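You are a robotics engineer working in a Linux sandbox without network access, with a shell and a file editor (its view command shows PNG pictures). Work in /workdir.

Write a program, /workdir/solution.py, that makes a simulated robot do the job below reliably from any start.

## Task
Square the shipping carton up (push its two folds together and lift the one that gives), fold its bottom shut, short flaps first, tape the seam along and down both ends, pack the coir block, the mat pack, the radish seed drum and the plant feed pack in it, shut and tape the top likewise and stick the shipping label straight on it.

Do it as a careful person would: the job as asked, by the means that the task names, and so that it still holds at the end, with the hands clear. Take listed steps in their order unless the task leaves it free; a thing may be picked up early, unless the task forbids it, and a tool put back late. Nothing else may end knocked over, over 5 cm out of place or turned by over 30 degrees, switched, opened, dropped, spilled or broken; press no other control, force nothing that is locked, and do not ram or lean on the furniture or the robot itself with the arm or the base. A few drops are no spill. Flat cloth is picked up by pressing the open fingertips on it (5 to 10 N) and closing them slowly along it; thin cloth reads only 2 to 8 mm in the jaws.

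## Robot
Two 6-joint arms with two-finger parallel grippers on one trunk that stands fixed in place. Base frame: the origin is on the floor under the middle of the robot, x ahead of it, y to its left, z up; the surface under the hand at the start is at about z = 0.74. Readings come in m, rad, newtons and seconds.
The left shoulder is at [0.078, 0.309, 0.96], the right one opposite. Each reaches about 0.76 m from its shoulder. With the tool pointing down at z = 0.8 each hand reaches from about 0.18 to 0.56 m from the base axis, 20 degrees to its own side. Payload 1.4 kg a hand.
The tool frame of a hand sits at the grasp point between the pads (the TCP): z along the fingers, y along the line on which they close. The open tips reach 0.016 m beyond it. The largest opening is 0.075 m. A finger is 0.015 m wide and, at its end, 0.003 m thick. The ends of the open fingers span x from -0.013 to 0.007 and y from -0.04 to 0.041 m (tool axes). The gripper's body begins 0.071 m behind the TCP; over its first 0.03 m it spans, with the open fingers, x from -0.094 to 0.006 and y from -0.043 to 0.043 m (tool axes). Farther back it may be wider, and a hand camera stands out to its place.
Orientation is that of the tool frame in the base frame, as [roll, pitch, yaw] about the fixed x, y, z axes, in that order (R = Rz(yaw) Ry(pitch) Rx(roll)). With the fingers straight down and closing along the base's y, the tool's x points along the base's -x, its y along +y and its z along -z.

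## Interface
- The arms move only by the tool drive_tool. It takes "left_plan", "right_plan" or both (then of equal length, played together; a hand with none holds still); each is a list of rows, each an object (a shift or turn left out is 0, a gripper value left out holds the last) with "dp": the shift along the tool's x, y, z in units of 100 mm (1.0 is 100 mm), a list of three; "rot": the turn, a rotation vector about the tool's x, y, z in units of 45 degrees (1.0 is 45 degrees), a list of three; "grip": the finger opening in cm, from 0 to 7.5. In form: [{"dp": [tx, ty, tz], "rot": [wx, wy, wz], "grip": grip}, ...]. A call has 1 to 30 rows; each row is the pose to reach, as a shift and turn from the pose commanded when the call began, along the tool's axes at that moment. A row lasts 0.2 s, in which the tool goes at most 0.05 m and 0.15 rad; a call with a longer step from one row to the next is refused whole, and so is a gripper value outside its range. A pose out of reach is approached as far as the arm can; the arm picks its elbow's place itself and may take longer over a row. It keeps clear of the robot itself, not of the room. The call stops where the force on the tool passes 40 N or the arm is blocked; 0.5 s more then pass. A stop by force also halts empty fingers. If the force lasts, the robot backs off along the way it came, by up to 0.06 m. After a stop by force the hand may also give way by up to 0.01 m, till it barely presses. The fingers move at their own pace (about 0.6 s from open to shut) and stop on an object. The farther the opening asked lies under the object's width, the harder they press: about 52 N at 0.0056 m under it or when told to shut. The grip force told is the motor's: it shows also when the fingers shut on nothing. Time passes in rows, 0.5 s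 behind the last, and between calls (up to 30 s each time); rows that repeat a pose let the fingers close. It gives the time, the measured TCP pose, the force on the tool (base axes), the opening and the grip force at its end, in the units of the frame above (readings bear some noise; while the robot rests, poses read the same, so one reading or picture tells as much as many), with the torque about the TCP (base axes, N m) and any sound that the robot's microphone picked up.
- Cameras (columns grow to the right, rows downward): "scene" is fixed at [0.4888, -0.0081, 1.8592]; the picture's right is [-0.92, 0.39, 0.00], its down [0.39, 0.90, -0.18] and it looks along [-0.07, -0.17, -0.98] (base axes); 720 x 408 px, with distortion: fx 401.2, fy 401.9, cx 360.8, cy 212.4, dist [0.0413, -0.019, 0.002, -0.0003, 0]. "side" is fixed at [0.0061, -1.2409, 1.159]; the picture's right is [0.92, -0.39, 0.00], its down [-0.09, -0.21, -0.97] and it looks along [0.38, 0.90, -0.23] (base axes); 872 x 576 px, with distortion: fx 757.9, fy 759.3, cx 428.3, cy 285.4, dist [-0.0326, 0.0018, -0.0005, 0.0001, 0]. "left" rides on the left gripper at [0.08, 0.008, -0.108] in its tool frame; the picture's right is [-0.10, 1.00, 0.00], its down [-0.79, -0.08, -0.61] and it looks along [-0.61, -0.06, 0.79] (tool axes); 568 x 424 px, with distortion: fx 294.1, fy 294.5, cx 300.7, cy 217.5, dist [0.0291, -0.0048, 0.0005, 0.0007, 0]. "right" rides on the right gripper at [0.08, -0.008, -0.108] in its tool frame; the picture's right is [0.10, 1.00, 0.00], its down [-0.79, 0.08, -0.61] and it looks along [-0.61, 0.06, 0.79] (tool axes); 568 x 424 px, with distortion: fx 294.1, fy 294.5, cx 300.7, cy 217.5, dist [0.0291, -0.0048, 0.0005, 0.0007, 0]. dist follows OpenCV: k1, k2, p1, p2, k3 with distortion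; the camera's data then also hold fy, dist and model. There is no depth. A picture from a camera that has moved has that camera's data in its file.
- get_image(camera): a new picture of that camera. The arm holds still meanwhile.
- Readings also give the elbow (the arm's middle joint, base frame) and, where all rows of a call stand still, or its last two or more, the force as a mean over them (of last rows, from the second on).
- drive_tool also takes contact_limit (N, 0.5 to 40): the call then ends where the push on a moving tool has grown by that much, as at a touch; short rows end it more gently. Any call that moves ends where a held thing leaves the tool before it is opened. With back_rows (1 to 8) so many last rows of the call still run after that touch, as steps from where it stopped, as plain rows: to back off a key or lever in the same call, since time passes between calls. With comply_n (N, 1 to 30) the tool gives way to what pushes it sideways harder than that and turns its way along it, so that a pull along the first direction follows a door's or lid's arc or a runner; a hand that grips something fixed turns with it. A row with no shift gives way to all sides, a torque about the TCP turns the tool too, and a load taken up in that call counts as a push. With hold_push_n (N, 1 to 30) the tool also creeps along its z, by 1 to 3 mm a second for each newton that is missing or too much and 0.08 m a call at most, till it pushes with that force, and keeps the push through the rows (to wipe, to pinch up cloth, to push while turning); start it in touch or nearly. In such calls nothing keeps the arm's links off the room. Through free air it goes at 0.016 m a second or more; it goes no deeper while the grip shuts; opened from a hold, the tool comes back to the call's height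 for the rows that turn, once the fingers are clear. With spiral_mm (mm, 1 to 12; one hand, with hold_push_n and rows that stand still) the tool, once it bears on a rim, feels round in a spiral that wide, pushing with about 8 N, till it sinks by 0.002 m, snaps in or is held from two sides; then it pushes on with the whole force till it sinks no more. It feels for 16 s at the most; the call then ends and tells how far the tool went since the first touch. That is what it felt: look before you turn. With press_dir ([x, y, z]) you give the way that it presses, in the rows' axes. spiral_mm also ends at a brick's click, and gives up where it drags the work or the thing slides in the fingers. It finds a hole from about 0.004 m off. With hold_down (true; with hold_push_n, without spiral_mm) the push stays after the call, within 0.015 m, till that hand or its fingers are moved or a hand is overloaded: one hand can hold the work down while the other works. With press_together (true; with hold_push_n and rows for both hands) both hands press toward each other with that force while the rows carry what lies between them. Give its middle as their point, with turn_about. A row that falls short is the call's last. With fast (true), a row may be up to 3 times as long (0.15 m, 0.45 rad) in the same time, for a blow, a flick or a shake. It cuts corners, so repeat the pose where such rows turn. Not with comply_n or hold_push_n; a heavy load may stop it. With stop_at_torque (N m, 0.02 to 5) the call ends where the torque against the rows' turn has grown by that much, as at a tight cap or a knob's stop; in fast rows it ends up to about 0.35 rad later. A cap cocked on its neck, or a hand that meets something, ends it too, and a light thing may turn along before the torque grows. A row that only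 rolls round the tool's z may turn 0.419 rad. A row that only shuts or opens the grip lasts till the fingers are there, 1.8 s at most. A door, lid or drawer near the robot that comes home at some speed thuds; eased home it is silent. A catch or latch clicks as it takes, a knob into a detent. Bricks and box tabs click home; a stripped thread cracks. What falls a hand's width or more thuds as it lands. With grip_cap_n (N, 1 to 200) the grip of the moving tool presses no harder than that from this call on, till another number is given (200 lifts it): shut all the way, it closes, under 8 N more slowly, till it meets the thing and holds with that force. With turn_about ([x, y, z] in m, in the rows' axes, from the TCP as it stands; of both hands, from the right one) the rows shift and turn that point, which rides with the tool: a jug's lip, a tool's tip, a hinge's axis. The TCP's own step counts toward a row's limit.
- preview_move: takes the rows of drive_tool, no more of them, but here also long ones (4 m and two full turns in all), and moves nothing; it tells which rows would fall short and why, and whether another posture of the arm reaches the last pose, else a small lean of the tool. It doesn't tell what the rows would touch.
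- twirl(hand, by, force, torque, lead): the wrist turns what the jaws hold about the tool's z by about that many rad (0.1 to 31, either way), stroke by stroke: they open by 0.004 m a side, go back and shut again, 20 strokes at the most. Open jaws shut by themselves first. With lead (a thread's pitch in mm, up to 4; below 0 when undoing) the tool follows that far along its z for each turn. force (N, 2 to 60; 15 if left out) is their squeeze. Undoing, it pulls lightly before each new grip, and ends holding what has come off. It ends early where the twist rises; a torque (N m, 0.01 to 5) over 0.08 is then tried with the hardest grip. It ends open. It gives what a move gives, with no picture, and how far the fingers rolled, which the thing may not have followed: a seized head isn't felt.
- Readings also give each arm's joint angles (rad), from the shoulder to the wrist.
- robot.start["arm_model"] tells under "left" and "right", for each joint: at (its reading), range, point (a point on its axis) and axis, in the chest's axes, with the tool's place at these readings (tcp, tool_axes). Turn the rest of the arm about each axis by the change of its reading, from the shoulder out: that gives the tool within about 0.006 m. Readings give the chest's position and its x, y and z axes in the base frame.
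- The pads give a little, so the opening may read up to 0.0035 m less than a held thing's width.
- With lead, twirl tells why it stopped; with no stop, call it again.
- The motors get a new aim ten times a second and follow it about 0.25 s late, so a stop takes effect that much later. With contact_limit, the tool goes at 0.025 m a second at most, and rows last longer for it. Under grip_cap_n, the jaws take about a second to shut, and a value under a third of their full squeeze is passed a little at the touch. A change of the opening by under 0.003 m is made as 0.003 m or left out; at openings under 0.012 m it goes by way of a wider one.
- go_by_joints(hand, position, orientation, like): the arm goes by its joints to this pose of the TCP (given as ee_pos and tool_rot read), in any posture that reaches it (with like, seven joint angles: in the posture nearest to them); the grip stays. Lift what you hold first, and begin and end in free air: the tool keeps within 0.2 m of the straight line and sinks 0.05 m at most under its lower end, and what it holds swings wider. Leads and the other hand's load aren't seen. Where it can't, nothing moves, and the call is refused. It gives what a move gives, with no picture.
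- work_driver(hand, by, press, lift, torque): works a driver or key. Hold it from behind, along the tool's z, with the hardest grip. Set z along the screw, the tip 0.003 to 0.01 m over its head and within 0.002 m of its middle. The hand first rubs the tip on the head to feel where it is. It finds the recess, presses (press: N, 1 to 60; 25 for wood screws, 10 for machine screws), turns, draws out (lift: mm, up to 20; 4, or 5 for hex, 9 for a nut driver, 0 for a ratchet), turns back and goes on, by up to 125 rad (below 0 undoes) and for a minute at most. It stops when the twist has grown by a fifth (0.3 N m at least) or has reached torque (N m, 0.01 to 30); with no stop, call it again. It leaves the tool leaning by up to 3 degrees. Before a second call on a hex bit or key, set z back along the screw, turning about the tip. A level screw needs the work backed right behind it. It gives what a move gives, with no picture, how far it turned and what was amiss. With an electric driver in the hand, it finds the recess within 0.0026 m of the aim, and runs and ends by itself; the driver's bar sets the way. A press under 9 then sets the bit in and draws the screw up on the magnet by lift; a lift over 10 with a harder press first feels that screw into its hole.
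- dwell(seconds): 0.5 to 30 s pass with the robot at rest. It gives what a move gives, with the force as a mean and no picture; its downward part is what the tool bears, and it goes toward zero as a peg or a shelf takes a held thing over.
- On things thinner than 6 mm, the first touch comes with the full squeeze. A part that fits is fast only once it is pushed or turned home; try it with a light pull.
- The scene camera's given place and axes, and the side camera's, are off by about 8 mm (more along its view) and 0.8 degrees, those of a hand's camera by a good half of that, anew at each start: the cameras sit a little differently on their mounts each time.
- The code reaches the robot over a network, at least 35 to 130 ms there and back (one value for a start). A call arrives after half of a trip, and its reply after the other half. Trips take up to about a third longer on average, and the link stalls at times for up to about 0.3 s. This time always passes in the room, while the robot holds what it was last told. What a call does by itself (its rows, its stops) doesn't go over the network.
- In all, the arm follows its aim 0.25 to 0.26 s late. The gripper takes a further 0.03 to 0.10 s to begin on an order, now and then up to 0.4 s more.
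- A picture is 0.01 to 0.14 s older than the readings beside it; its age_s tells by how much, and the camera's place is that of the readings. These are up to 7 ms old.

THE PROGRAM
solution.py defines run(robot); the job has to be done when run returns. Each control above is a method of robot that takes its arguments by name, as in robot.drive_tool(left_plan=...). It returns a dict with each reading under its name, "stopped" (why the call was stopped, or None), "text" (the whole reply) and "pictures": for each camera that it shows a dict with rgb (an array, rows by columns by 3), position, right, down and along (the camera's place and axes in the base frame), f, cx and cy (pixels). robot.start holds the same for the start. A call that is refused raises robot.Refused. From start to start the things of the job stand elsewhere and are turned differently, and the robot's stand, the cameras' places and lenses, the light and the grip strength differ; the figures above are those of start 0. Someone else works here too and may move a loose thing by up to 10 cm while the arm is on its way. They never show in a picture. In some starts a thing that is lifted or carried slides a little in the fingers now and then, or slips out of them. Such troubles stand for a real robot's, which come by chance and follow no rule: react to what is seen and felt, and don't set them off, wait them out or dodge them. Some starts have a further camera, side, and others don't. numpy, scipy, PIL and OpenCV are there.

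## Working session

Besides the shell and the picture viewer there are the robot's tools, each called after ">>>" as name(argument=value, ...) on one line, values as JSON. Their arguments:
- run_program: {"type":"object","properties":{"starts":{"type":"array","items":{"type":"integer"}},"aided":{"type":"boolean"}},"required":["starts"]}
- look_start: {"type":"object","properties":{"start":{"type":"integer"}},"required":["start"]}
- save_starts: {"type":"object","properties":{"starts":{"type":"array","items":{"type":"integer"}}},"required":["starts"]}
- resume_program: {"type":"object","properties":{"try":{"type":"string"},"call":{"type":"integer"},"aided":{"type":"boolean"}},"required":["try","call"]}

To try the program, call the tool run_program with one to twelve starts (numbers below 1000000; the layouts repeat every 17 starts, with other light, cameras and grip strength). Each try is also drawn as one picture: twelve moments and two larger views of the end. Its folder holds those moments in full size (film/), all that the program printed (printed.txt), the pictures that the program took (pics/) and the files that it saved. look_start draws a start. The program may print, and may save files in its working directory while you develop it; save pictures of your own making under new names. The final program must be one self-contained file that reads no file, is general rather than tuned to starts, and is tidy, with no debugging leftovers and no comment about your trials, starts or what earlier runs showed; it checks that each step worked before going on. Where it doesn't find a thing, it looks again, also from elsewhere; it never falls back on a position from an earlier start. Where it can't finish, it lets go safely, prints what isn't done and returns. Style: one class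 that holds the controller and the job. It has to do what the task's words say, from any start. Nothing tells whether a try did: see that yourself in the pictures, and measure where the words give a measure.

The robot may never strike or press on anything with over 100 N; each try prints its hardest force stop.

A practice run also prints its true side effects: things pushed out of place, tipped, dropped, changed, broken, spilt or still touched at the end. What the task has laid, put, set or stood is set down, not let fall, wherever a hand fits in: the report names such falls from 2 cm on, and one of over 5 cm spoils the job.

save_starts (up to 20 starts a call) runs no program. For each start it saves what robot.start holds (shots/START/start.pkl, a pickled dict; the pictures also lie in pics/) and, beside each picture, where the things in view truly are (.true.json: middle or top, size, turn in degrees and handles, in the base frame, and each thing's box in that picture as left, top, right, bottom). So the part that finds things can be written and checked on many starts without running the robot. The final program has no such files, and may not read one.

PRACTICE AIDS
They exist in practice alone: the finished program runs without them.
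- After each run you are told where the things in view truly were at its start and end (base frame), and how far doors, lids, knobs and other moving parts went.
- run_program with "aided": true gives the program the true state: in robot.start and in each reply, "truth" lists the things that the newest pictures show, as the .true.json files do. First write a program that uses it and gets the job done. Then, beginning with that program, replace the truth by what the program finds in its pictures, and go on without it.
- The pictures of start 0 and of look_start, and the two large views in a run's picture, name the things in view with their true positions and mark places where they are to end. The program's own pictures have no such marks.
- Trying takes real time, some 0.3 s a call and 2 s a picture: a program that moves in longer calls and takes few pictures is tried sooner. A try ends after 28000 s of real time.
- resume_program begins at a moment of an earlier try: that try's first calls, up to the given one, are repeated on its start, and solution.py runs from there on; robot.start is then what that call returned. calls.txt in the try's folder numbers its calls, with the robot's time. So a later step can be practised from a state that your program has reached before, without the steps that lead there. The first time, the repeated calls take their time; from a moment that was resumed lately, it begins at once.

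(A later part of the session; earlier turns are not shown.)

>>> resume_program(try="047_start5", call=397, aided=true)

```text
start 5: the program ran to its end; ended at 903 s after 62 calls; force stops 0; side effects: order label is still touched; picture: runs/051_start5/film.png
truly, at the start (base frame, m): shipping carton middle [0.406, 0.003, 0.746], turned -92.0 degrees; coir block middle [0.597, 0.152, 0.76], turned 82.0 degrees; shipping carton inside top [0.361, 0.005, 0.822], turned -92.0 degrees; mat pack middle [0.628, 0.032, 0.758], turned -19.0 degrees; radish seed drum middle [0.606, -0.323, 0.766], turned 131.0 degrees; plant feed pack middle [0.614, -0.239, 0.765], turned -28.0 degrees; shipping label middle [0.417, 0.313, 0.819], turned -92.0 degrees; green tape gun middle [0.447, -0.461, 0.773], turned 2.0 degrees; shipping carton left bottom flap middle [0.322, 0.037, 0.752], turned to 0.0 degrees (shut 90.0, open 0.0); shipping carton front bottom flap middle [0.317, 0.007, 0.746], turned to 0.0 degrees (shut 90.0, open 0.0); shipping carton left wall middle [0.407, 0.033, 0.752], turned to 2.0 degrees (shut 90.0, open 0.0); label feeder middle [0.443, 0.312, 0.781], turned -92.0 degrees; shipping carton left top flap middle [0.492, 0.03, 0.752], turned to 0.0 degrees (shut 90.0, open 0.0); shipping carton back bottom flap middle [0.311, -0.143, 0.755], turned to 0.0 degrees (shut 90.0, open 0.0); shipping carton front top flap middle [0.494, 0.0, 0.746], turned to 0.0 degrees (shut 90.0, open 0.0); shipping carton back wall middle [0.4, -0.147, 0.755], turned to 178.0 degrees (shut 90.0, open 0.0)
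truly, at the end (base frame, m): shipping carton middle [0.41, -0.073, 0.796], turned 162.0 degrees; coir block middle [0.487, -0.047, 0.767], turned 70.0 degrees; plant feed pack middle [0.423, -0.03, 0.768], turned 142.0 degrees; shipping label middle [0.444, 0.023, 0.864], turned -108.0 degrees; shipping carton right top flap middle [0.369, 0.021, 0.843], turned to 90.0 degrees (shut 90.0, open 0.0); shipping carton back top flap middle [0.446, 0.036, 0.847], turned to 90.3 degrees (shut 90.0, open 0.0); shipping carton front top flap middle [0.422, -0.037, 0.847], turned to 90.3 degrees (shut 90.0, open 0.0); shipping carton right wall middle [0.333, 0.033, 0.796], turned to 89.9 degrees (shut 90.0, open 0.0); shipping carton back wall middle [0.458, 0.073, 0.796], turned to 90.1 degrees (shut 90.0, open 0.0); shipping carton left top flap middle [0.5, -0.022, 0.843], turned to 90.0 degrees (shut 90.0, open 0.0); shipping carton back bottom flap middle [0.446, 0.036, 0.746], turned to 90.0 degrees (shut 90.0, open 0.0); shipping carton left wall middle [0.536, -0.034, 0.796], turned to 89.9 degrees (shut 90.0, open 0.0); label feeder middle [0.443, 0.312, 0.781], turned -92.0 degrees; leaflet middle [0.795, -0.106, 0.877], turned -92.0 degrees; green tape gun middle [0.44, -0.461, 0.773], turned 40.0 degrees
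truly, parts that move: shipping carton left bottom flap turns from 90 (shut) to 0 (open) degrees: 0 at the start, 0 to 89.7 on the way, 89.7 at the end; shipping carton front bottom flap turns from 90 (shut) to 0 (open) degrees: 0 at the start, 0 to 90 on the way, 90 at the end; shipping carton left wall turns from 90 (shut) to 0 (open) degrees: 2 at the start, 2 to 89.9 on the way, 89.9 at the end; shipping carton left top flap turns from 90 (shut) to 0 (open) degrees: 0 at the start, 0 to 90 on the way, 90 at the end; shipping carton back bottom flap turns from 90 (shut) to 0 (open) degrees: 0 at the start, 0 to 90 on the way, 90 at the end; shipping carton front top flap turns from 90 (shut) to 0 (open) degrees: 0 at the start, 0 to 90.3 on the way, 90.3 at the end; shipping carton back wall turns from 90 (shut) to 0 (open) degrees: 178 at the start, 90.1 to 178 on the way, 90.1 at the end; shipping carton back top flap turns from 90 (shut) to 0 (open) degrees: 52.9 at the start, 52.9 to 90.3 on the way, 90.3 at the end
```

```bash
cd /workdir && rm -f v/a.png; ./tl runs/051*/log.txt; sed -n '/== tape2/,$p' runs/051*/log.txt | grep -v rate| cut -c1-130; d=runs/051_start5/pics; ./mont.py v/a.png 4 330 $(for f in $d/*side.png; do echo $f:300,150,660,420; done) $(ls $d/*right.png $d/*left.png 2>/dev/null)
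```

```text
L[118,001,-049] SNAP [118,001,-038] [118,001,-025] [12,001,-012] [12,002,-005] [119,002,005] [099,004,017] [082,001,016] SNAP [072,0,015] [051,001,014] [043,001,014] [014,001,013] [-012,-002,013] [-036,-002,013] [-065,-003,012] [-075,-002,012] [-085,-002,012] [-1,0,012] [-106,003,011] [-108,001,01] [-113,002,007] [-116,003,004] [-115,004,005] [-116,004,004] [-123,-007,-014] [-118,-015,-036] [-117,-006,-047] [-117,-003,-048] SNAP
== tape2 445
 446 879s R 118,-579,1033 e-1,1,3 r1 F3,-3,4 g60
 447 884s L 332,322,827 e-5,5,-4 r2 F0,1,5 g40
 448 886s L 365,317,828 e-2,0,-3 r1 F-6,-2,1 g40
 449 887s L 367,316,832 e0,0,1 r0 F0,-3,-5 g40
 450 889s L 372,316,850 e1,-1,2 r1 F1,-1,-6 g12
 451 890s L 374,315,852 e3,-1,5 r1 F0,-1,-4 g0
 452 894s L 418,315,957 e-1,1,0 r0 F1,-1,-4 g0
 453 896s L 438,21,984 e-3,0,-3 r1 F-5,8,-3 g0
 454 898s L 442,20,988 e1,-2,1 r0 F-5,4,-1 g0
   label [0.466, 0.011, 0.939] -109.0 63 [0.889, 0.989]
 456 903s L 396,36,879 e0,-1,0 r0 F1,1,7 g0
   label [0.444, 0.023, 0.864] -108.0 1 [0.848, 0.881]
EXC Trouble('the right hand cannot reach that far') ['run:1374', 'job:1406', 'steps:1364', '<lambda>:1406', 'stick_label:1251', 't
real 219 cpu 2
```

View /workdir/v/a.png

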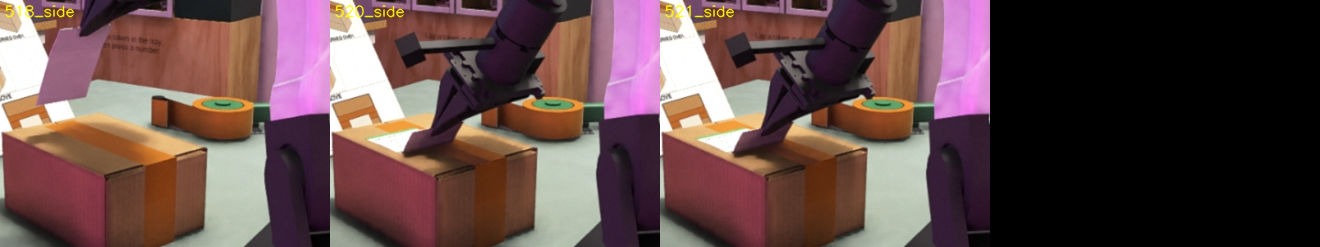

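```bash
cd /workdir && python3 - <<'E'
p='src/70_tape.py'; s=open(p).read()
a=s.index('    def roll_tape'); b=s.index('    def lift_off')
s=s[:a]+'''    def land_roller(self, start, at, force):
        """Lifts the roller and sets it down farther along its track. Pressed round a corner, the soft arm would jump off."""
        point, _, inward, lean = tape_track(at)
        self.move(0.05, right=[self.gun_at(p - 0.007 * way, leans) for p, _, way, leans in map(tape_track, np.linspace(start, at, 3))])
        for _ in range(3):
            miss = point - self.roller()
            log('   hover', miss)
            if norm(miss - (miss @ inward) * inward) < 0.005:
                break
            self.settle("right")
        self.move(0.04, right=[self.gun_at(point + 0.004 * inward, lean), self.gun_at(point, lean, force * inward)])
        log('   landed', self.roller())

    def roll_tape(self, at, until):
        """Presses the roller along a straight part of its track, making up for the drag of the tape."""
        extra = ZERO
        for _ in range(20):
            target = min(at + np.clip((until - at) / 2, 0.013, 0.028), until)
            point, ahead, inward, lean = tape_track(target)
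            self.move(0.05, right=self.gun_at(point, lean, ahead + (5 - inward[2]) * inward + extra))
            miss = point - self.roller()
            at = target - max(0, miss @ ahead - 0.004)
            extra = np.clip(extra + vec(35, 50, 70) * (miss - (miss @ inward) * inward), -4, 4)
            log('   roll', target, at, self.roller(), extra.round(1))
            if at > until - 0.001:
                return
        raise Trouble("the tape gun does not move on")

'''+s[b:]
a=s.index('        lid, run = self.lid()'); b=s.index('        self.lift_off("left", 0.02)')
s=s[:a]+'''        lid = self.lid()
        self.travel(right=self.gun_at((0.15, 0, 0), -5))
        self.move(0.08, right=self.gun_at((0.14, 0, -0.05), -5))
        self.land_roller(-0.178, -0.17, 5)
        self.roll_tape(-0.17, -0.138)
        self.land_roller(-0.135, -0.114, 2.5)
        self.land_roller(-0.114, -0.093, 5)
        self.roll_tape(-0.093, -0.04)
'''+s[b:]
s=s.replace('''        self.roll_tape(run, 0.172)
        end = tape_track(run.at)[0]
''','''        self.roll_tape(-0.04, 0.093)
        self.land_roller(0.096, 0.117, 2.5)
        self.land_roller(0.117, 0.14, 5)
        self.roll_tape(0.14, 0.172)
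        end = tape_track(0.172)[0]
''').replace(" - Z + run.extra"," - Z")
open(p,'w').write(s)
p='src/78_label.py'; s=open(p).read()
s=s.replace('''        way, tilt, flip = (a[:, None] for a in grid(range(-40, 41, 20), range(0, 51, 10), (0, 180)))
        R = self.lid().R @ leaning(way, tilt + np.zeros(len(points)), way + flip)
        return self.rate(hand, points - R @ TIP, R, 0.036, ((way / 40) ** 2 + (tilt / 30) ** 2)[:, 0], ("carton",))[0]''','''        way, tilt, flip = (a[:, None] for a in grid(range(-120, 121, 15), range(0, 61, 10), (0, 180)))
        R = self.lid().R @ leaning(way, tilt + np.zeros(len(points)), way + flip)
        return self.rate(hand, points + 0.003 * Z - R @ TIP, R, 0.036, (sin(way) ** 2 + (tilt / 40) ** 2)[:, 0], ("carton",))[0].ways''')
s=s.replace(", side by side across the seam","")
s=s.replace('''        way = self.press_pose(other, place[None] + 0.035 * lid.R[:, 0] + 0.003 * Z).ways[0]
        self.travel(**{other: Way(way.p + 0.03 * Z, way.R, 0.036)})''','''        above, way = self.press_pose(other, place + 0.03 * lid.R[:, 0] + vec(0.03, 0)[:, None] * Z)
        self.travel(**{other: above._replace(grip=0.036)})''')
s=s.replace(" + 0.003 * Z).ways\n        self.move(0.07",")\n        self.move(0.07")
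open(p,'w').write(s)
E
./mk 5 st.py j5.py; grep rate /tmp/dry/log.txt | tail -4
```

```text
    self.roll_tape(-0.17, -0.138)
    ~~~~~~~~~~~~~~^^^^^^^^^^^^^^^
  File "/workdir/solution.py", line 1395, in _rt
    for at in np.linspace(run.at, until, 5): t = tape_track(at); s.move(right=s.gun_at(t[0], t[3])); log(at, ball_gap(s.balls('left'), s.balls('right')), s.clearance('right', s.balls('right'), ignore=('carton', 'arm')))
                          ^^^^^^
AttributeError: 'float' object has no attribute 'at'
```

```bash
cd /workdir && sed -i 's/np.linspace(run.at, until, 5)/np.linspace(run, until, 3)/; /^    run.at = until$/d' dev.py; ./mk 5 st.py j5.py; grep rate /tmp/dry/log.txt | tail -4
```

```text
dry ok 5 77 157.3 real 2 cpu 2
   rate right #229 cost 1.5 gap 0.023 room 0.23
   rate right #118 cost 0.6 gap 0.036 room 0.29
   rate left #1224 cost 0.6 gap 0.095 room 0.29
   rate right #559 cost 0.4 gap 0.088 room 0.32
```

>>> resume_program(try="047_start5", call=397, aided=true)

```text
start 5: the program ran to its end; ended at 944 s after 74 calls; force stops 0; side effects: none; picture: runs/052_start5/film.png
truly, at the start (base frame, m): shipping carton middle [0.406, 0.003, 0.746], turned -92.0 degrees; coir block middle [0.597, 0.152, 0.76], turned 82.0 degrees; shipping carton inside top [0.361, 0.005, 0.822], turned -92.0 degrees; mat pack middle [0.628, 0.032, 0.758], turned -19.0 degrees; radish seed drum middle [0.606, -0.323, 0.766], turned 131.0 degrees; plant feed pack middle [0.614, -0.239, 0.765], turned -28.0 degrees; shipping label middle [0.417, 0.313, 0.819], turned -92.0 degrees; green tape gun middle [0.447, -0.461, 0.773], turned 2.0 degrees; shipping carton left bottom flap middle [0.322, 0.037, 0.752], turned to 0.0 degrees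 (shut 90.0, open 0.0); shipping carton front bottom flap middle [0.317, 0.007, 0.746], turned to 0.0 degrees (shut 90.0, open 0.0); shipping carton left wall middle [0.407, 0.033, 0.752], turned to 2.0 degrees (shut 90.0, open 0.0); label feeder middle [0.443, 0.312, 0.781], turned -92.0 degrees; shipping carton left top flap middle [0.492, 0.03, 0.752], turned to 0.0 degrees (shut 90.0, open 0.0); shipping carton back bottom flap middle [0.311, -0.143, 0.755], turned to 0.0 degrees (shut 90.0, open 0.0); shipping carton front top flap middle [0.494, 0.0, 0.746], turned to 0.0 degrees (shut 90.0, open 0.0); shipping carton back wall middle [0.4, -0.147, 0.755], turned to 178.0 degrees (shut 90.0, open 0.0)
truly, at the end (base frame, m): shipping carton middle [0.407, -0.073, 0.796], turned 163.0 degrees; coir block middle [0.484, -0.045, 0.767], turned 71.0 degrees; plant feed pack middle [0.42, -0.03, 0.768], turned 142.0 degrees; shipping label middle [0.432, 0.027, 0.849], turned -107.0 degrees; shipping carton front top flap middle [0.419, -0.037, 0.847], turned to 90.2 degrees (shut 90.0, open 0.0); shipping carton left top flap middle [0.496, -0.02, 0.843], turned to 89.9 degrees (shut 90.0, open 0.0); shipping carton back top flap middle [0.442, 0.037, 0.847], turned to 90.2 degrees (shut 90.0, open 0.0); shipping carton right top flap middle [0.365, 0.021, 0.843], turned to 89.9 degrees (shut 90.0, open 0.0); shipping carton left wall middle [0.532, -0.031, 0.796], turned to 89.9 degrees (shut 90.0, open 0.0); shipping carton back wall middle [0.453, 0.074, 0.796], turned to 90.1 degrees (shut 90.0, open 0.0); shipping carton right wall middle [0.328, 0.032, 0.796], turned to 89.9 degrees (shut 90.0, open 0.0); shipping carton back bottom flap middle [0.442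, 0.037, 0.746], turned to 90.0 degrees (shut 90.0, open 0.0); shipping carton right bottom flap middle [0.365, 0.021, 0.749], turned to 89.7 degrees (shut 90.0, open 0.0); leaflet middle [0.795, -0.106, 0.877], turned -92.0 degrees; label feeder middle [0.443, 0.312, 0.781], turned -92.0 degrees; green tape gun middle [0.444, -0.461, 0.773], turned 40.0 degrees
truly, parts that move: shipping carton left bottom flap turns from 90 (shut) to 0 (open) degrees: 0 at the start, 0 to 89.7 on the way, 89.7 at the end; shipping carton front bottom flap turns from 90 (shut) to 0 (open) degrees: 0 at the start, 0 to 90 on the way, 90 at the end; shipping carton left wall turns from 90 (shut) to 0 (open) degrees: 2 at the start, 2 to 89.9 on the way, 89.9 at the end; shipping carton left top flap turns from 90 (shut) to 0 (open) degrees: 0 at the start, 0 to 90 on the way, 89.9 at the end; shipping carton back bottom flap turns from 90 (shut) to 0 (open) degrees: 0 at the start, 0 to 90 on the way, 90 at the end; shipping carton front top flap turns from 90 (shut) to 0 (open) degrees: 0 at the start, 0 to 90.3 on the way, 90.2 at the end; shipping carton back wall turns from 90 (shut) to 0 (open) degrees: 178 at the start, 90.1 to 178 on the way, 90.1 at the end; shipping carton back top flap turns from 90 (shut) to 0 (open) degrees: 52.9 at the start, 52.9 to 90.2 on the way, 90.2 at the end
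```

```bash
cd /workdir && rm -f v/a.png; ./tl runs/052*/log.txt; sed -n '/== tape2/,$p' runs/052*/log.txt | grep -v rate| cut -c1-100 | tail -22; d=runs/052_start5/pics; ./mont.py v/a.png 4 330 $(for f in $(ls $d/*side.png | tail -4); do echo $f:300,150,660,420; done) $(ls $d/*right.png $d/*left.png 2>/dev/null)
```

```text
h[-005,-001,004] L[118,0,-048] SNAP [118,001,-032] [118,0,-018] [118,0,-015] h[-005,-001,001] L[116,001,007] h[003,-003,-005] L[092,006,015] [065,002,015] [052,002,014] [039,001,014] [008,001,013] [-023,-0,013] [-048,001,012] [-074,-001,012] [-084,-002,011] [-096,-003,011] h[006,-002,-006] L[-109,-001,01] h[006,-002,-003] L[-117,003,-011] [-116,-002,-031] [-116,-002,-043] [-117,-002,-045] SNAP
 449 896s L 418,316,957 e-1,1,1 r0 F1,-2,-5 g0
 450 898s L 439,21,985 e-3,0,-2 r0 F-6,7,-4 g0
 451 899s L 442,22,986 e1,0,-1 r0 F-6,5,-3 g0
   label [0.466, 0.013, 0.938] -108.0 63 [0.888, 0.988]
 453 905s L 397,36,879 e1,0,0 r0 F2,0,5 g0
   label [0.444, 0.023, 0.865] -108.0 1 [0.849, 0.881]
 455 910s R 465,12,893 e-3,3,-1 r1 F-9,-5,-2 g37
 456 912s R 466,10,864 e-2,1,0 r1 F-1,-2,14 g37
   label [0.444, 0.023, 0.864] -108.0 0 [0.849, 0.88]
 458 913s L 397,36,877 e1,0,-2 r0 F0,0,2 g15
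 459 915s L 358,49,878 e0,-1,-1 r0 F5,-5,-1 g15
   label [0.436, 0.026, 0.849] -108.0 0 [0.849, 0.85]
 461 922s L 148,539,1017 e0,2,6 r1 F0,1,-1 g15
 462 923s R 466,11,877 e-2,2,-2 r1 F0,-1,-4 g37
   label [0.436, 0.026, 0.849] -108.0 0 [0.849, 0.85]
 466 938s R 388,34,869 e3,-4,-3 r2 F1,-2,-4 g37
      box b:89,89,90,90 t:89,89,90,90 w89 [0.407, -0.073, 0.796] y163 t90
 467 940s R 387,32,897 e2,-6,-4 r2 F1,0,-4 g37
   label [0.432, 0.027, 0.849] -107.0 0 [0.849, 0.849]
 469 943s R 442,-48,948 e-1,-1,-4 r1 F11,4,1 g0
== label 471
real 283 cpu 3
```

View /workdir/v/a.png

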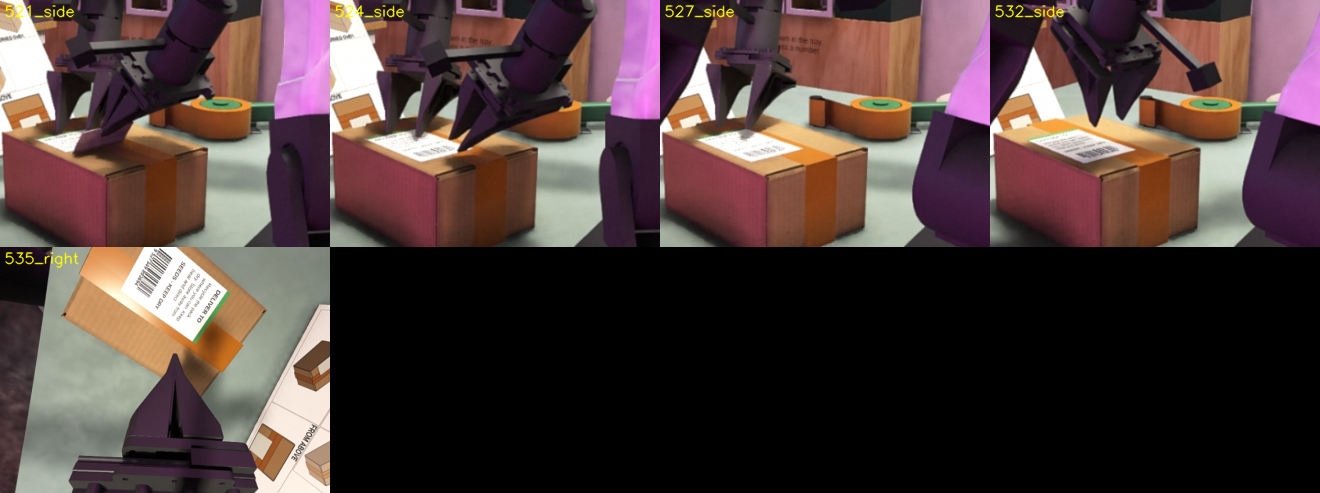

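>>> save_starts(starts=[17,18,19,20,21,22,23,24,25,26,27,28,29,30,31,32,33])

```text
shots/17: start.pkl, pics/000_scene.true.json, pics/000_right.true.json, pics/000_left.true.json, pics/000_side.true.json
shots/18: start.pkl, pics/000_scene.true.json, pics/000_right.true.json, pics/000_left.true.json, pics/000_side.true.json
shots/19: start.pkl, pics/000_scene.true.json, pics/000_right.true.json, pics/000_left.true.json, pics/000_side.true.json
shots/20: start.pkl, pics/000_scene.true.json, pics/000_right.true.json, pics/000_left.true.json, pics/000_side.true.json
shots/21: start.pkl, pics/000_scene.true.json, pics/000_right.true.json, pics/000_left.true.json, pics/000_side.true.json
shots/22: start.pkl, pics/000_scene.true.json, pics/000_right.true.json, pics/000_left.true.json, pics/000_side.true.json
shots/23: start.pkl, pics/000_scene.true.json, pics/000_right.true.json, pics/000_left.true.json, pics/000_side.true.json
shots/24: start.pkl, pics/000_scene.true.json, pics/000_right.true.json, pics/000_left.true.json, pics/000_side.true.json
shots/25: start.pkl, pics/000_scene.true.json, pics/000_right.true.json, pics/000_left.true.json, pics/000_side.true.json
shots/26: start.pkl, pics/000_scene.true.json, pics/000_right.true.json, pics/000_left.true.json, pics/000_side.true.json
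shots/27: start.pkl, pics/000_scene.true.json, pics/000_right.true.json, pics/000_left.true.json, pics/000_side.true.json
shots/28: start.pkl, pics/000_scene.true.json, pics/000_right.true.json, pics/000_left.true.json, pics/000_side.true.json
shots/29: start.pkl, pics/000_scene.true.json, pics/000_right.true.json, pics/000_left.true.json, pics/000_side.true.json
shots/30: start.pkl, pics/000_scene.true.json, pics/000_right.true.json, pics/000_left.true.json, pics/000_side.true.json
shots/31: start.pkl, pics/000_scene.true.json, pics/000_right.true.json, pics/000_left.true.json, pics/000_side.true.json
shots/32: start.pkl, pics/000_scene.true.json, pics/000_right.true.json, pics/000_left.true.json, pics/000_side.true.json
shots/33: start.pkl, pics/000_scene.true.json, pics/000_right.true.json, pics/000_left.true.json, pics/000_side.true.json
```

```bash
cd /workdir; ls shots | wc -l; cat > a.py <<'E'
from off import *
ims=[]
for n in range(17):
    s=shot(n+17); v=s.first_views[2]
    y,x=np.meshgrid(np.linspace(.85,-.95,360),np.linspace(1.15,-.1,250))
    im=sample(v.rgb,project(v,np.stack([x,y,0*x+.745],-1)))
    ims.append(text(im.copy(),n))
mont(ims,4,360)
E
python3 a.py
```

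```text
34
```

View /workdir/v/a.png

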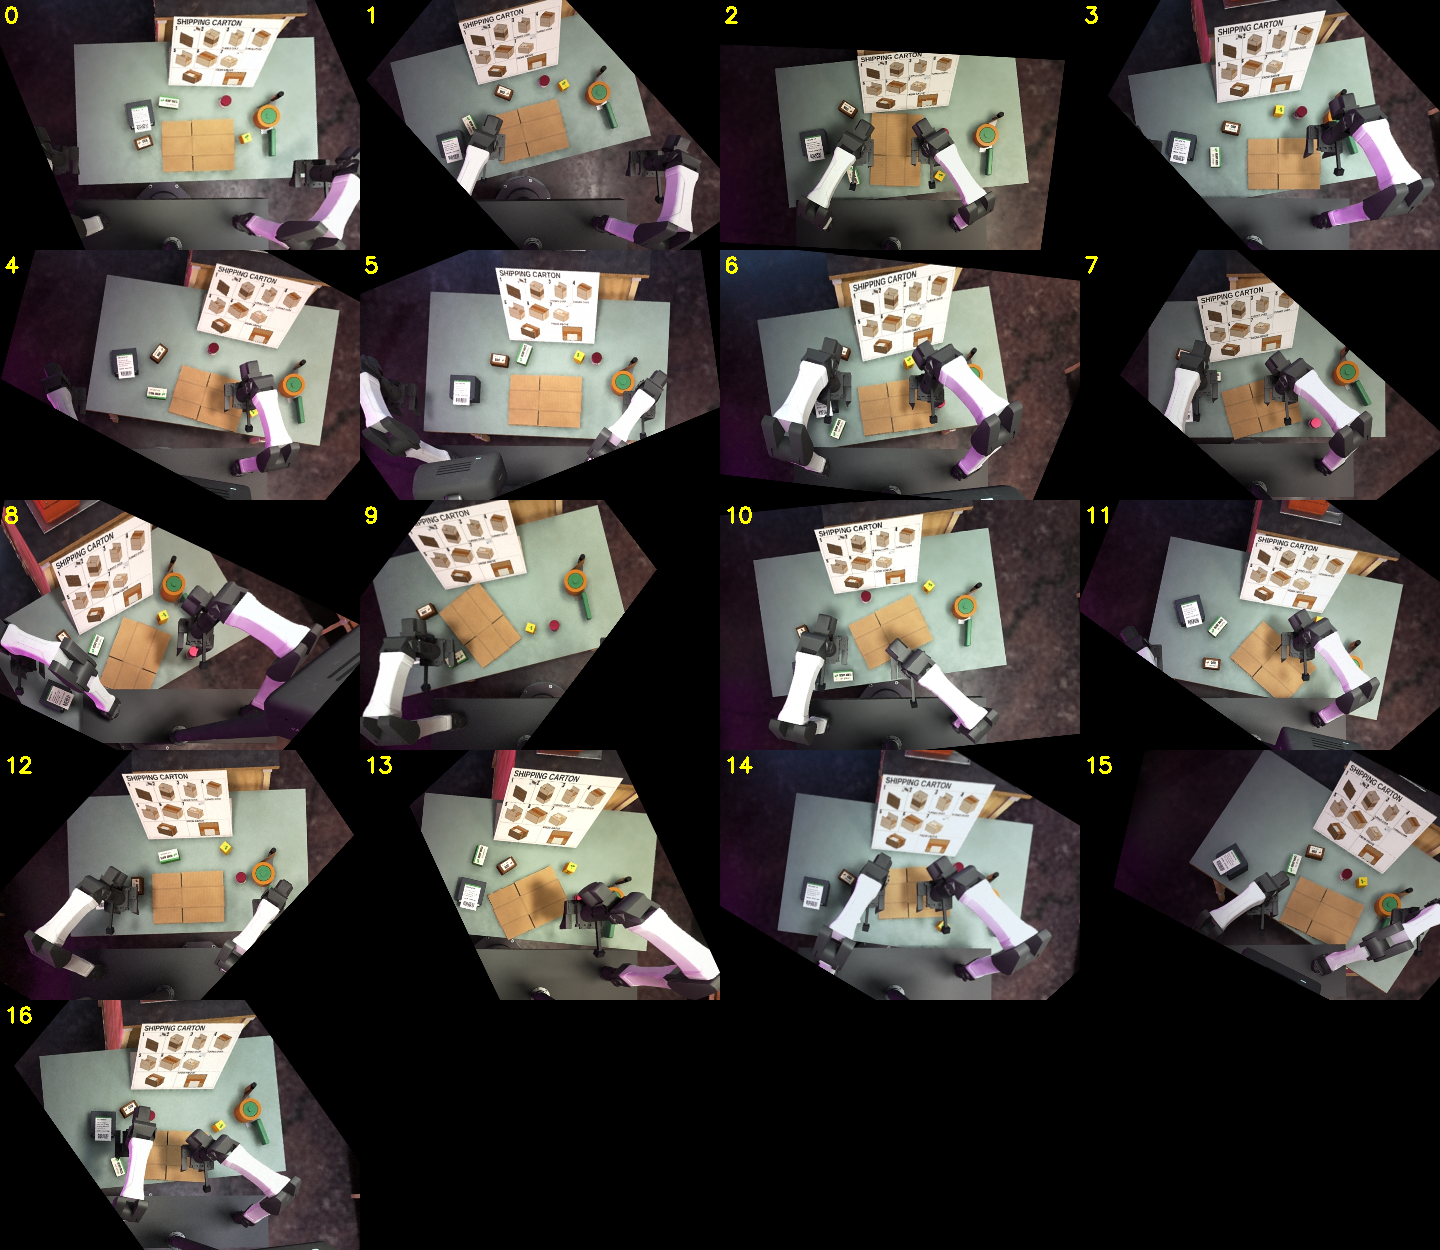

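```bash
cd /workdir && cat > a.py <<'E'
from off import *
ims=[]
s,_=load(views('046*')[0]); T=truth(5)|truth(22)
V=[]
for f in views('021*'):
    v=load(f)[1]; V.append(s.locate(v))
def crop(v,t,h,z):
    b,a=np.meshgrid(np.linspace(h,-h,160),np.linspace(h,-h,160),indexing='ij'); R=rot(Z,t['yaw'])
    P=vec(*t['centre'][:2],z)+np.stack([-a,b,0*a],-1)@R.T; px=project(v,P)
    return sample(v.rgb,px),sample(v.open,px)[40:120,40:120].mean()
for hand in (0,1):
  for n,h,dz in (('coir block',.07,.032),('mat pack',.07,.028),('radish seed drum',.07,.044),('plant feed pack',.07,.042),('shipping label',.11,.075),('green tape gun',.18,.058),('shipping carton',.28,.01),('leaflet',.3,0)):
    t=T.get(n,dict(centre=[.795,-.106],yaw=-92)); c=[(crop(v,t,h,s.table_z+dz),v) for v in V if (v.camera!='scene')==hand]
    (im,_),v=max(c,key=lambda x:x[0][1]-.5*norm(x[1].p[:2]-t['centre'][:2])); ims.append(im)
mont(ims,8,170)
for n in T:
    if 'carton' not in n: print(n,T[n]['size'],T[n].get('handles'),T[n]['centre'],T[n]['yaw'])
E
python3 a.py
```

```text
coir block [0.085, 0.052, 0.032] None [0.597, 0.152, 0.76] 82.0
mat pack [0.095, 0.05, 0.028] None [0.628, 0.032, 0.758] -19.0
radish seed drum [0.05, 0.05, 0.044] None [0.606, -0.323, 0.766] 131.0
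plant feed pack [0.04, 0.04, 0.042] None [0.614, -0.239, 0.765] -28.0
shipping label [0.076, 0.114, 0.0] None [0.417, 0.313, 0.82] -92.0
green tape gun [0.307, 0.125, 0.058] [[0.354, -0.481, 0.773]] [0.447, -0.461, 0.773] 2.0
label feeder [0.12, 0.118, 0.075] None [0.443, 0.312, 0.782] -92.0
```

View /workdir/v/a.png

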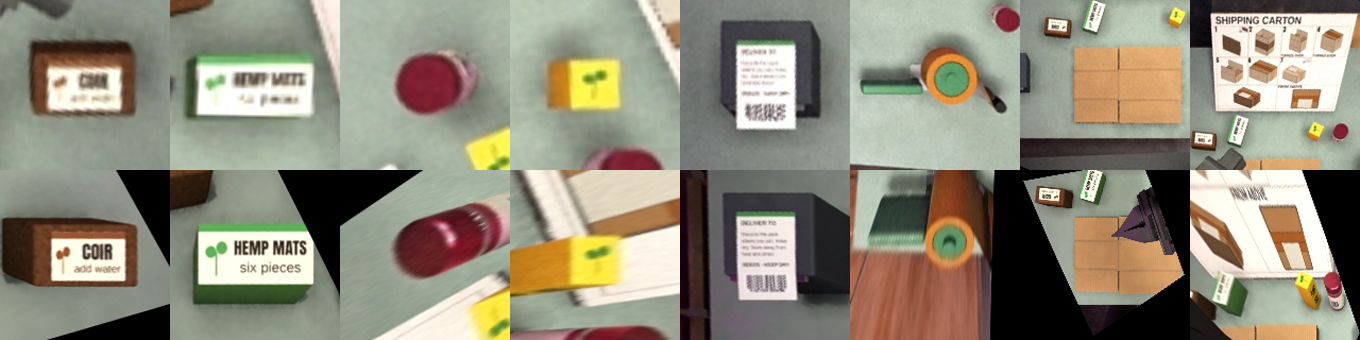

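```bash
cd /workdir && cat > src/25_looks.py <<'E'


# Bounds on log brightness, redness and blueness, all relative to the table's.
COLOURS = {"table": ((-0.7, 0.17), (-0.13, 0.13), (-0.13, 0.15)), "white": ((0.17, 9), (-0.15, 0.3), (-0.2, 0.35)),
           "dark": ((-9, -0.5), (-0.2, 0.5), (0, 0.8)), "card": ((-2, 0.5), (0.2, 1.2), (-1.5, -0.1)),
           "brown": ((-9, -0.5), (0.35, 1.4), (-0.9, 0.25)), "red": ((-9, -0.3), (0.65, 9), (0.1, 9)),
           "yellow": ((-0.9, 9), (-0.1, 0.45), (-9, -0.45)), "green": ((-9, 0.3), (-9, -0.17), (-9, 0.1)),
           "orange": ((-1.2, 0.3), (0.4, 1.2), (-9, -0.4))}


def rim(length, width, *heights, at=0.0):
    steps = np.linspace(-0.5, 0.5, 7)
    return vec(*[(at + a * length, b * width, z) for a, b, z in product(steps, steps, heights) if max(abs(a), abs(b)) == 0.5])


def circle(radius, z, middle=ZERO):
    return middle + radius * rot(Z, np.arange(0, 360, 15))[..., 0] + z * Z


def on_easel(length, width):
    return rim(length, width, 0.004) @ rot(Y, -55).T + vec(0.095, 0, 0.132)


# For each kind of thing, the colours that points on it show; a minus means any other colour.
LOOKS = {
    "table": [("table", np.vstack([rim(*TABLE * part - 0.01, 0) for part in (0.6, 0.9, 1)])),
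              ("-table", np.vstack([rim(*TABLE + more, 0) for more in (0.01, 0.06)]))],
    "leaflet": [("white", np.vstack([on_easel(0.28, 0.38), on_easel(0.318, 0.412)])), ("-white", on_easel(0.345, 0.44))],
    "carton": [("card", np.vstack([rim(0.2, 0.14, 0), rim(0.33, 0.23, 0), rim(0.357, 0.25, 0)])),
               ("-card", np.vstack([rim(0.372, 0.264, 0), rim(0.39, 0.28, 0)]))],
    "feeder": [("white", rim(0.102, 0.071, 0.075, at=-0.03)), ("-white", rim(0.114, 0.083, 0.075, at=-0.03)),
               ("dark", rim(0.112, 0.114, 0.075)[7:])],
    "gun": [("green", rim(0.112, 0.016, 0.012, -0.012)), ("green", circle(0.028, 0.029, ROLL)), ("orange", circle(0.042, 0.025, ROLL))],
    "coir block": [("brown", rim(0.081, 0.048, 0.004, 0.031)), ("white", rim(0.054, 0.033, 0.032))],
    "mat pack": [("white", rim(0.09, 0.038, 0.028)), ("white green", rim(0.091, 0.046, 0.003, 0.028)),
                 ("-white", rim(0.108, 0.064, 0.028))],
    "radish seed drum": [("red", np.vstack([circle(0.012, 0.044), circle(0.023, 0.044)])), ("-red", circle(0.03, 0.04))],
    "plant feed pack": [("yellow", rim(0.033, 0.033, 0.042)), ("yellow orange", rim(0.037, 0.037, 0.003, 0.041)),
                        ("-yellow", rim(0.048, 0.048, 0.042))]}


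def relative_tints(view, z):
    """A picture's tints less those of the table nearby, which cancels the light and the camera's cast."""
    image = tints(cv2.GaussianBlur(view.rgb, (3, 3), 0.6))
    small = image[4::8, 4::8]
    row, column = np.indices(small.shape[:2]) * 8 + 4
    ground = on_level(view, np.c_[column.ravel(), row.ravel()], z).reshape(small.shape)
    likely = view.open[4::8, 4::8] * np.exp(-norm((ground[..., :2] - (0.55, 0)) / (0.35, 0.6)) ** 4) * (small[..., 0] > 4)
    weight = likely * np.exp(-norm((small - (5, -0.09, -0.09)) / (0.5, 0.13, 0.13)) ** 2) + 1e-12
    for blur in (200, 200, 8, 5):
        level = np.average(small, (0, 1), weight[..., None] + 0 * small)
        local = cv2.GaussianBlur(weight[..., None] * (small - level), (0, 0), blur)
        level = level + local / (cv2.GaussianBlur(weight, (0, 0), blur)[..., None] + 0.003)
        weight = likely ** 0.3 * np.exp(-norm((small - level) / (0.25, 0.06, 0.06)) ** 2) + 1e-12
    return image - cv2.resize(level.astype(np.float32), image.shape[1::-1])


def colour_map(view, colour):
    """For each pixel, how surely it has one of the named colours."""
    if colour not in view.maps:
        bounds = [np.float32(COLOURS[name]).T for name in colour.strip("-").split()]
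        inside = np.max([np.minimum(view.tints - low, high - view.tints).min(-1) for low, high in bounds], 0)
        view.maps[colour] = np.clip(0.5 + (-5 if "-" in colour else 5) * inside, 0, 1) * view.open
    return view.maps[colour]


def likeness(views, looks, poses):
    """How well the pictures show a thing at each pose (x, y, z, yaw), and which share of it they show at all."""
    R, scores, shares = np.swapaxes(rot(Z, poses[:, 3]), 1, 2), [], []
    for colour, points in looks:
        pixels = [project(view, poses[:, None, :3] + points @ R) for view in views]
        seen = sum(sample(view.open, at) for view, at in zip(views, pixels))
        hits = sum(sample(colour_map(view, colour), at) for view, at in zip(views, pixels))
        scores.append(((hits + 0.4 * np.maximum(1 - seen, 0)) / np.maximum(seen, 1)).mean(1))
        shares.append(np.minimum(seen, 1).mean(1))
    return np.exp(np.log(np.array(scores) + 0.02).mean(0)), np.mean(shares, 0)


def search(views, looks, z, allowed, yaws=range(0, 360, 15)):
    """The pose at which the pictures look most like a thing, among the places that are allowed."""
    random, (colour, points) = np.random.default_rng(3), looks[0]
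    size = max(norm(part[:, :2]).max() for _, part in looks)
    x, y = grid(np.arange(0, 1.2, 0.005), np.arange(-0.9, 0.9, 0.005))
    seeds = np.c_[x, y, 0 * x + z + points[0, 2]]
    seeds = seeds[sum(sample(colour_map(view, colour), project(view, seeds)) for view in views) > 0.5]
    if not len(seeds):
        return Record(score=0, seen=0)
    yaw = random.choice(yaws, 40000)
    poses = np.c_[random.choice(seeds, 40000) - apply(rot(Z, yaw), random.choice(points, 40000)), yaw]
    poses[:, 2] = z
    poses = poses[allowed(poses[:, :3])][:5000]
    if len(poses) < 8:
        return Record(score=0, seen=0)
    for step, kept in zip(np.geomspace(0.004 + size / 15, 0.0006, 8), (24, 12, 8, 4, 4, 4, 4, 4)):
        best = poses[np.argsort(-likeness(views, looks, poses)[0])[:kept]]
        poses = np.vstack([best, random.choice(best, 60 * kept) + random.normal(0, step, (60 * kept, 4)) * (1, 1, 0, 1 / size / DEG)])
    best = poses[np.argsort(-likeness(views, looks, poses)[0])[:1]]
    (score,), (seen,) = likeness(views, looks, best)
    return Record(p=best[0, :3], R=rot(Z, best[0, 3]), score=score, seen=seen)
E
python3 - <<'E'
p='src/10_shapes.py'; s=open(p).read()
s=s.replace("LABEL, FEEDER = vec(0.114, 0.076), vec(0.118, 0.12, 0.075)","TABLE, LABEL, FEEDER = vec(0.7, 1.2), vec(0.114, 0.076), vec(0.118, 0.12, 0.075)")
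open(p,'w').write(s)
p='src/40_look.py'; s=open(p).read()
s=s.replace("""        view.open = np.pad(1 - hidden[3:-3, 3:-3], 3)
""","""        view.open = np.pad(1 - hidden[3:-3, 3:-3], 3).astype(np.float32)
        view.tints, view.maps = relative_tints(view, self.table_z), {}
""")
open(p,'w').write(s)
p='dev.py'; s=open(p).read()
s=s.replace("pickle.dumps((v, s.state()))","pickle.dumps((changed(v, tints=None, maps={}), s.state()))")
open(p,'w').write(s)
p='off.py'; s=open(p).read()
s=s.replace("    return s,v\n","    v.open=v.open.astype(np.float32); v.tints=relative_tints(v,s.table_z); v.maps={}\n    return s,v\n")
open(p,'w').write(s)
E
cat > a.py <<'E'
from off import *
ims=[];ST={}
for n in map(int,sys.argv[1:]):
    s=shot(n); v=s.first_views[2]; g=scene(n%17); im=v.rgb.copy(); o=''; t0=time.time(); F={}
    for k in LOOKS:
        def allowed(p):
            ok=np.ones(len(p),bool)
            if 'table' in F: ok&=(np.abs((p-F['table'].p)@F['table'].R)[:,:2]<TABLE/2).all(1)
            for m,t in F.items():
                if m in('leaflet','feeder') and t.score>.6:
                    ok&=~behind(v.p,p,solid(changed(t,kind=m)))
            return ok
        f=F[k]=search([v],LOOKS[k],g.table_z+{'gun':.029,'carton':.008}.get(k,0),allowed)
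        if f.score:
            for j,(c,P) in enumerate(LOOKS[k]):
                px=project(v,f.p+P@f.R.T)
                if '-' not in c: dots(im,px,(255,0,0),.7)
                if f.seen>.95 and f.score>.6: ST.setdefault((k,j,c),[]).append(np.median(sample(v.tints,px),0))
            e=norm((f.p-g.things[k].p)[:2])*1000 if k in g.things else -1
            o+=f' {k[:3]} {f.score*100:.0f}'+(f'/{f.seen*100:.0f}' if f.seen<.9 else '')+(f' !{e:.0f}' if e>45 else '')
        else: o+=f' {k[:3]} -'
    print(n,o,'%.0fs'%(time.time()-t0)); ims.append(im)
for k,a in ST.items():
    if '-' not in k[2]: print(k,np.min(a,0).round(2),np.max(a,0).round(2))
mont(ims[:4],2,720)
E
python3 a.py 17 18 22 32
```

```text
17  tab 79 lea 76 car 89 fee 88 gun 60 coi 51 mat 85 rad 95 pla 66 1s
18  tab 66/65 lea 81 car 82/78 fee 86/89 gun 93 coi 63 mat 81 !348 rad 97 pla 90 1s
22  tab 84 lea 83 car 95 fee 93 gun 50/15 !96 coi 59 mat 83 rad 97 pla 85 1s
32  tab 71/84 lea 84 car 89 !374 fee 93 !444 gun 78/70 coi 66 !544 mat 86/88 !470 rad 97 !534 pla 90 !557 1s
('leaflet', 0, 'white') [0.2  0.06 0.03] [0.38 0.12 0.05]
('carton', 0, 'card') [-0.09  0.28 -0.31] [-0.08  0.32 -0.29]
('feeder', 0, 'white') [0.34 0.04 0.01] [0.41 0.09 0.06]
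('feeder', 2, 'dark') [-0.71  0.02  0.08] [-0.59  0.04  0.11]
('mat pack', 0, 'white') [0.24 0.05 0.03] [0.36 0.13 0.04]
('mat pack', 1, 'white green') [ 0.15  0.03 -0.  ] [0.36 0.13 0.04]
('radish seed drum', 0, 'red') [-1.66  1.17  0.4 ] [-1.35  1.2   0.45]
('plant feed pack', 0, 'yellow') [ 0.07  0.08 -1.  ] [ 0.28  0.22 -0.51]
('plant feed pack', 1, 'yellow orange') [-0.04  0.1  -0.77] [ 0.11  0.25 -0.45]
('gun', 0, 'green') [-0.34 -0.24 -0.15] [-0.34 -0.24 -0.15]
('gun', 1, 'green') [-0.16 -0.35 -0.25] [-0.16 -0.35 -0.25]
('gun', 2, 'orange') [-0.24  0.5  -0.64] [-0.24  0.5  -0.64]
('coir block', 0, 'brown') [-0.79  0.33 -0.21] [-0.75  0.41 -0.16]
('coir block', 1, 'white') [ 0.19  0.15 -0.03] [ 0.22  0.17 -0.03]
```

View /workdir/v/a.png

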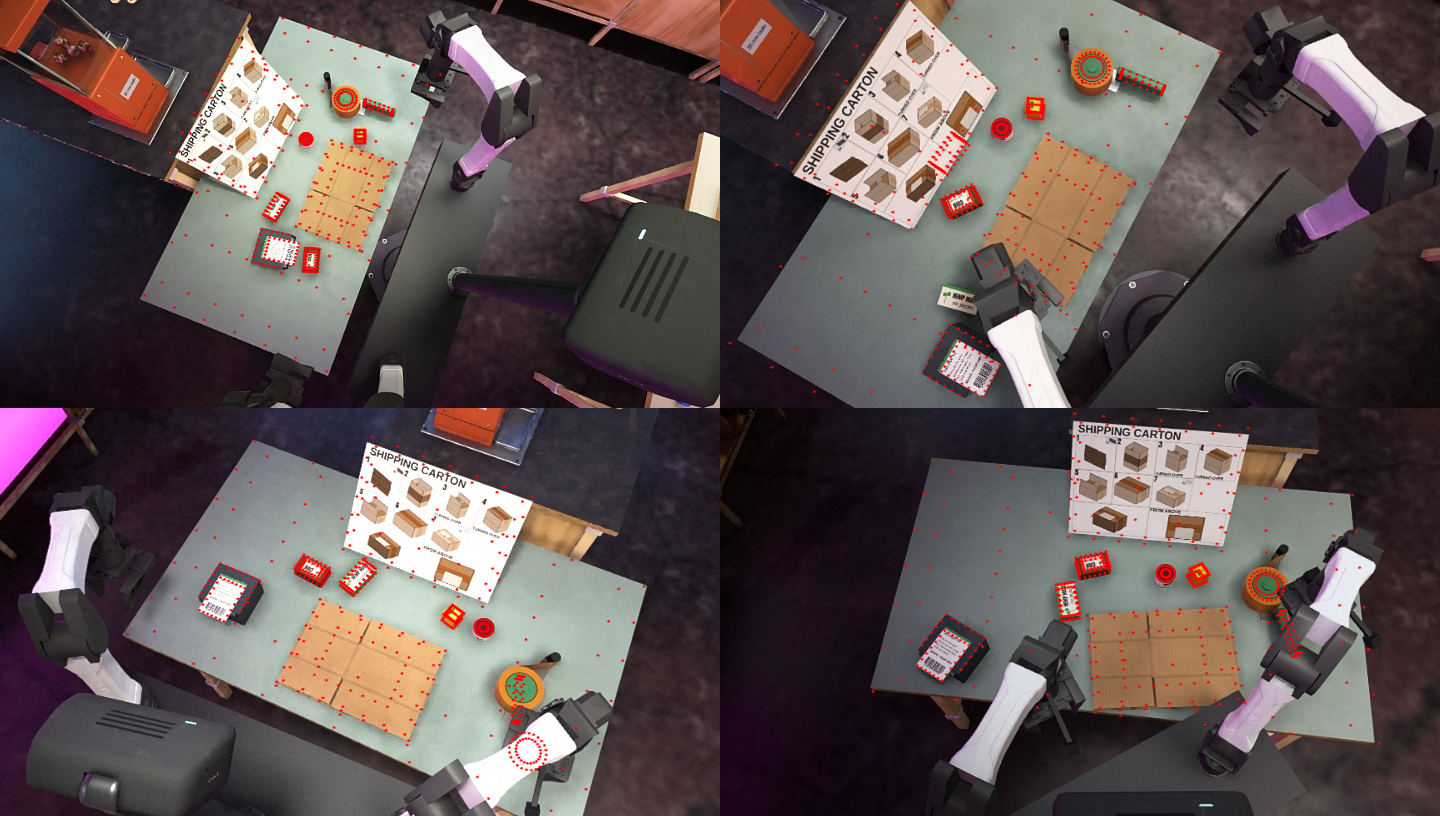

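>>> save_starts(starts=[34,35,36,37,38,39,40,41,42,43,44,45,46,47,48,49,50,51,52,53])

```text
shots/34: start.pkl, pics/000_scene.true.json, pics/000_right.true.json, pics/000_left.true.json, pics/000_side.true.json
shots/35: start.pkl, pics/000_scene.true.json, pics/000_right.true.json, pics/000_left.true.json, pics/000_side.true.json
shots/36: start.pkl, pics/000_scene.true.json, pics/000_right.true.json, pics/000_left.true.json, pics/000_side.true.json
shots/37: start.pkl, pics/000_scene.true.json, pics/000_right.true.json, pics/000_left.true.json, pics/000_side.true.json
shots/38: start.pkl, pics/000_scene.true.json, pics/000_right.true.json, pics/000_left.true.json, pics/000_side.true.json
shots/39: start.pkl, pics/000_scene.true.json, pics/000_right.true.json, pics/000_left.true.json, pics/000_side.true.json
shots/40: start.pkl, pics/000_scene.true.json, pics/000_right.true.json, pics/000_left.true.json, pics/000_side.true.json
shots/41: start.pkl, pics/000_scene.true.json, pics/000_right.true.json, pics/000_left.true.json, pics/000_side.true.json
shots/42: start.pkl, pics/000_scene.true.json, pics/000_right.true.json, pics/000_left.true.json, pics/000_side.true.json
shots/43: start.pkl, pics/000_scene.true.json, pics/000_right.true.json, pics/000_left.true.json, pics/000_side.true.json
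shots/44: start.pkl, pics/000_scene.true.json, pics/000_right.true.json, pics/000_left.true.json, pics/000_side.true.json
shots/45: start.pkl, pics/000_scene.true.json, pics/000_right.true.json, pics/000_left.true.json, pics/000_side.true.json
shots/46: start.pkl, pics/000_scene.true.json, pics/000_right.true.json, pics/000_left.true.json, pics/000_side.true.json
shots/47: start.pkl, pics/000_scene.true.json, pics/000_right.true.json, pics/000_left.true.json, pics/000_side.true.json
shots/48: start.pkl, pics/000_scene.true.json, pics/000_right.true.json, pics/000_left.true.json, pics/000_side.true.json
shots/49: start.pkl, pics/000_scene.true.json, pics/000_right.true.json, pics/000_left.true.json, pics/000_side.true.json
shots/50: start.pkl, pics/000_scene.true.json, pics/000_right.true.json, pics/000_left.true.json, pics/000_side.true.json
shots/51: start.pkl, pics/000_scene.true.json, pics/000_right.true.json, pics/000_left.true.json, pics/000_side.true.json
shots/52: start.pkl, pics/000_scene.true.json, pics/000_right.true.json, pics/000_left.true.json, pics/000_side.true.json
shots/53: start.pkl, pics/000_scene.true.json, pics/000_right.true.json, pics/000_left.true.json, pics/000_side.true.json
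```

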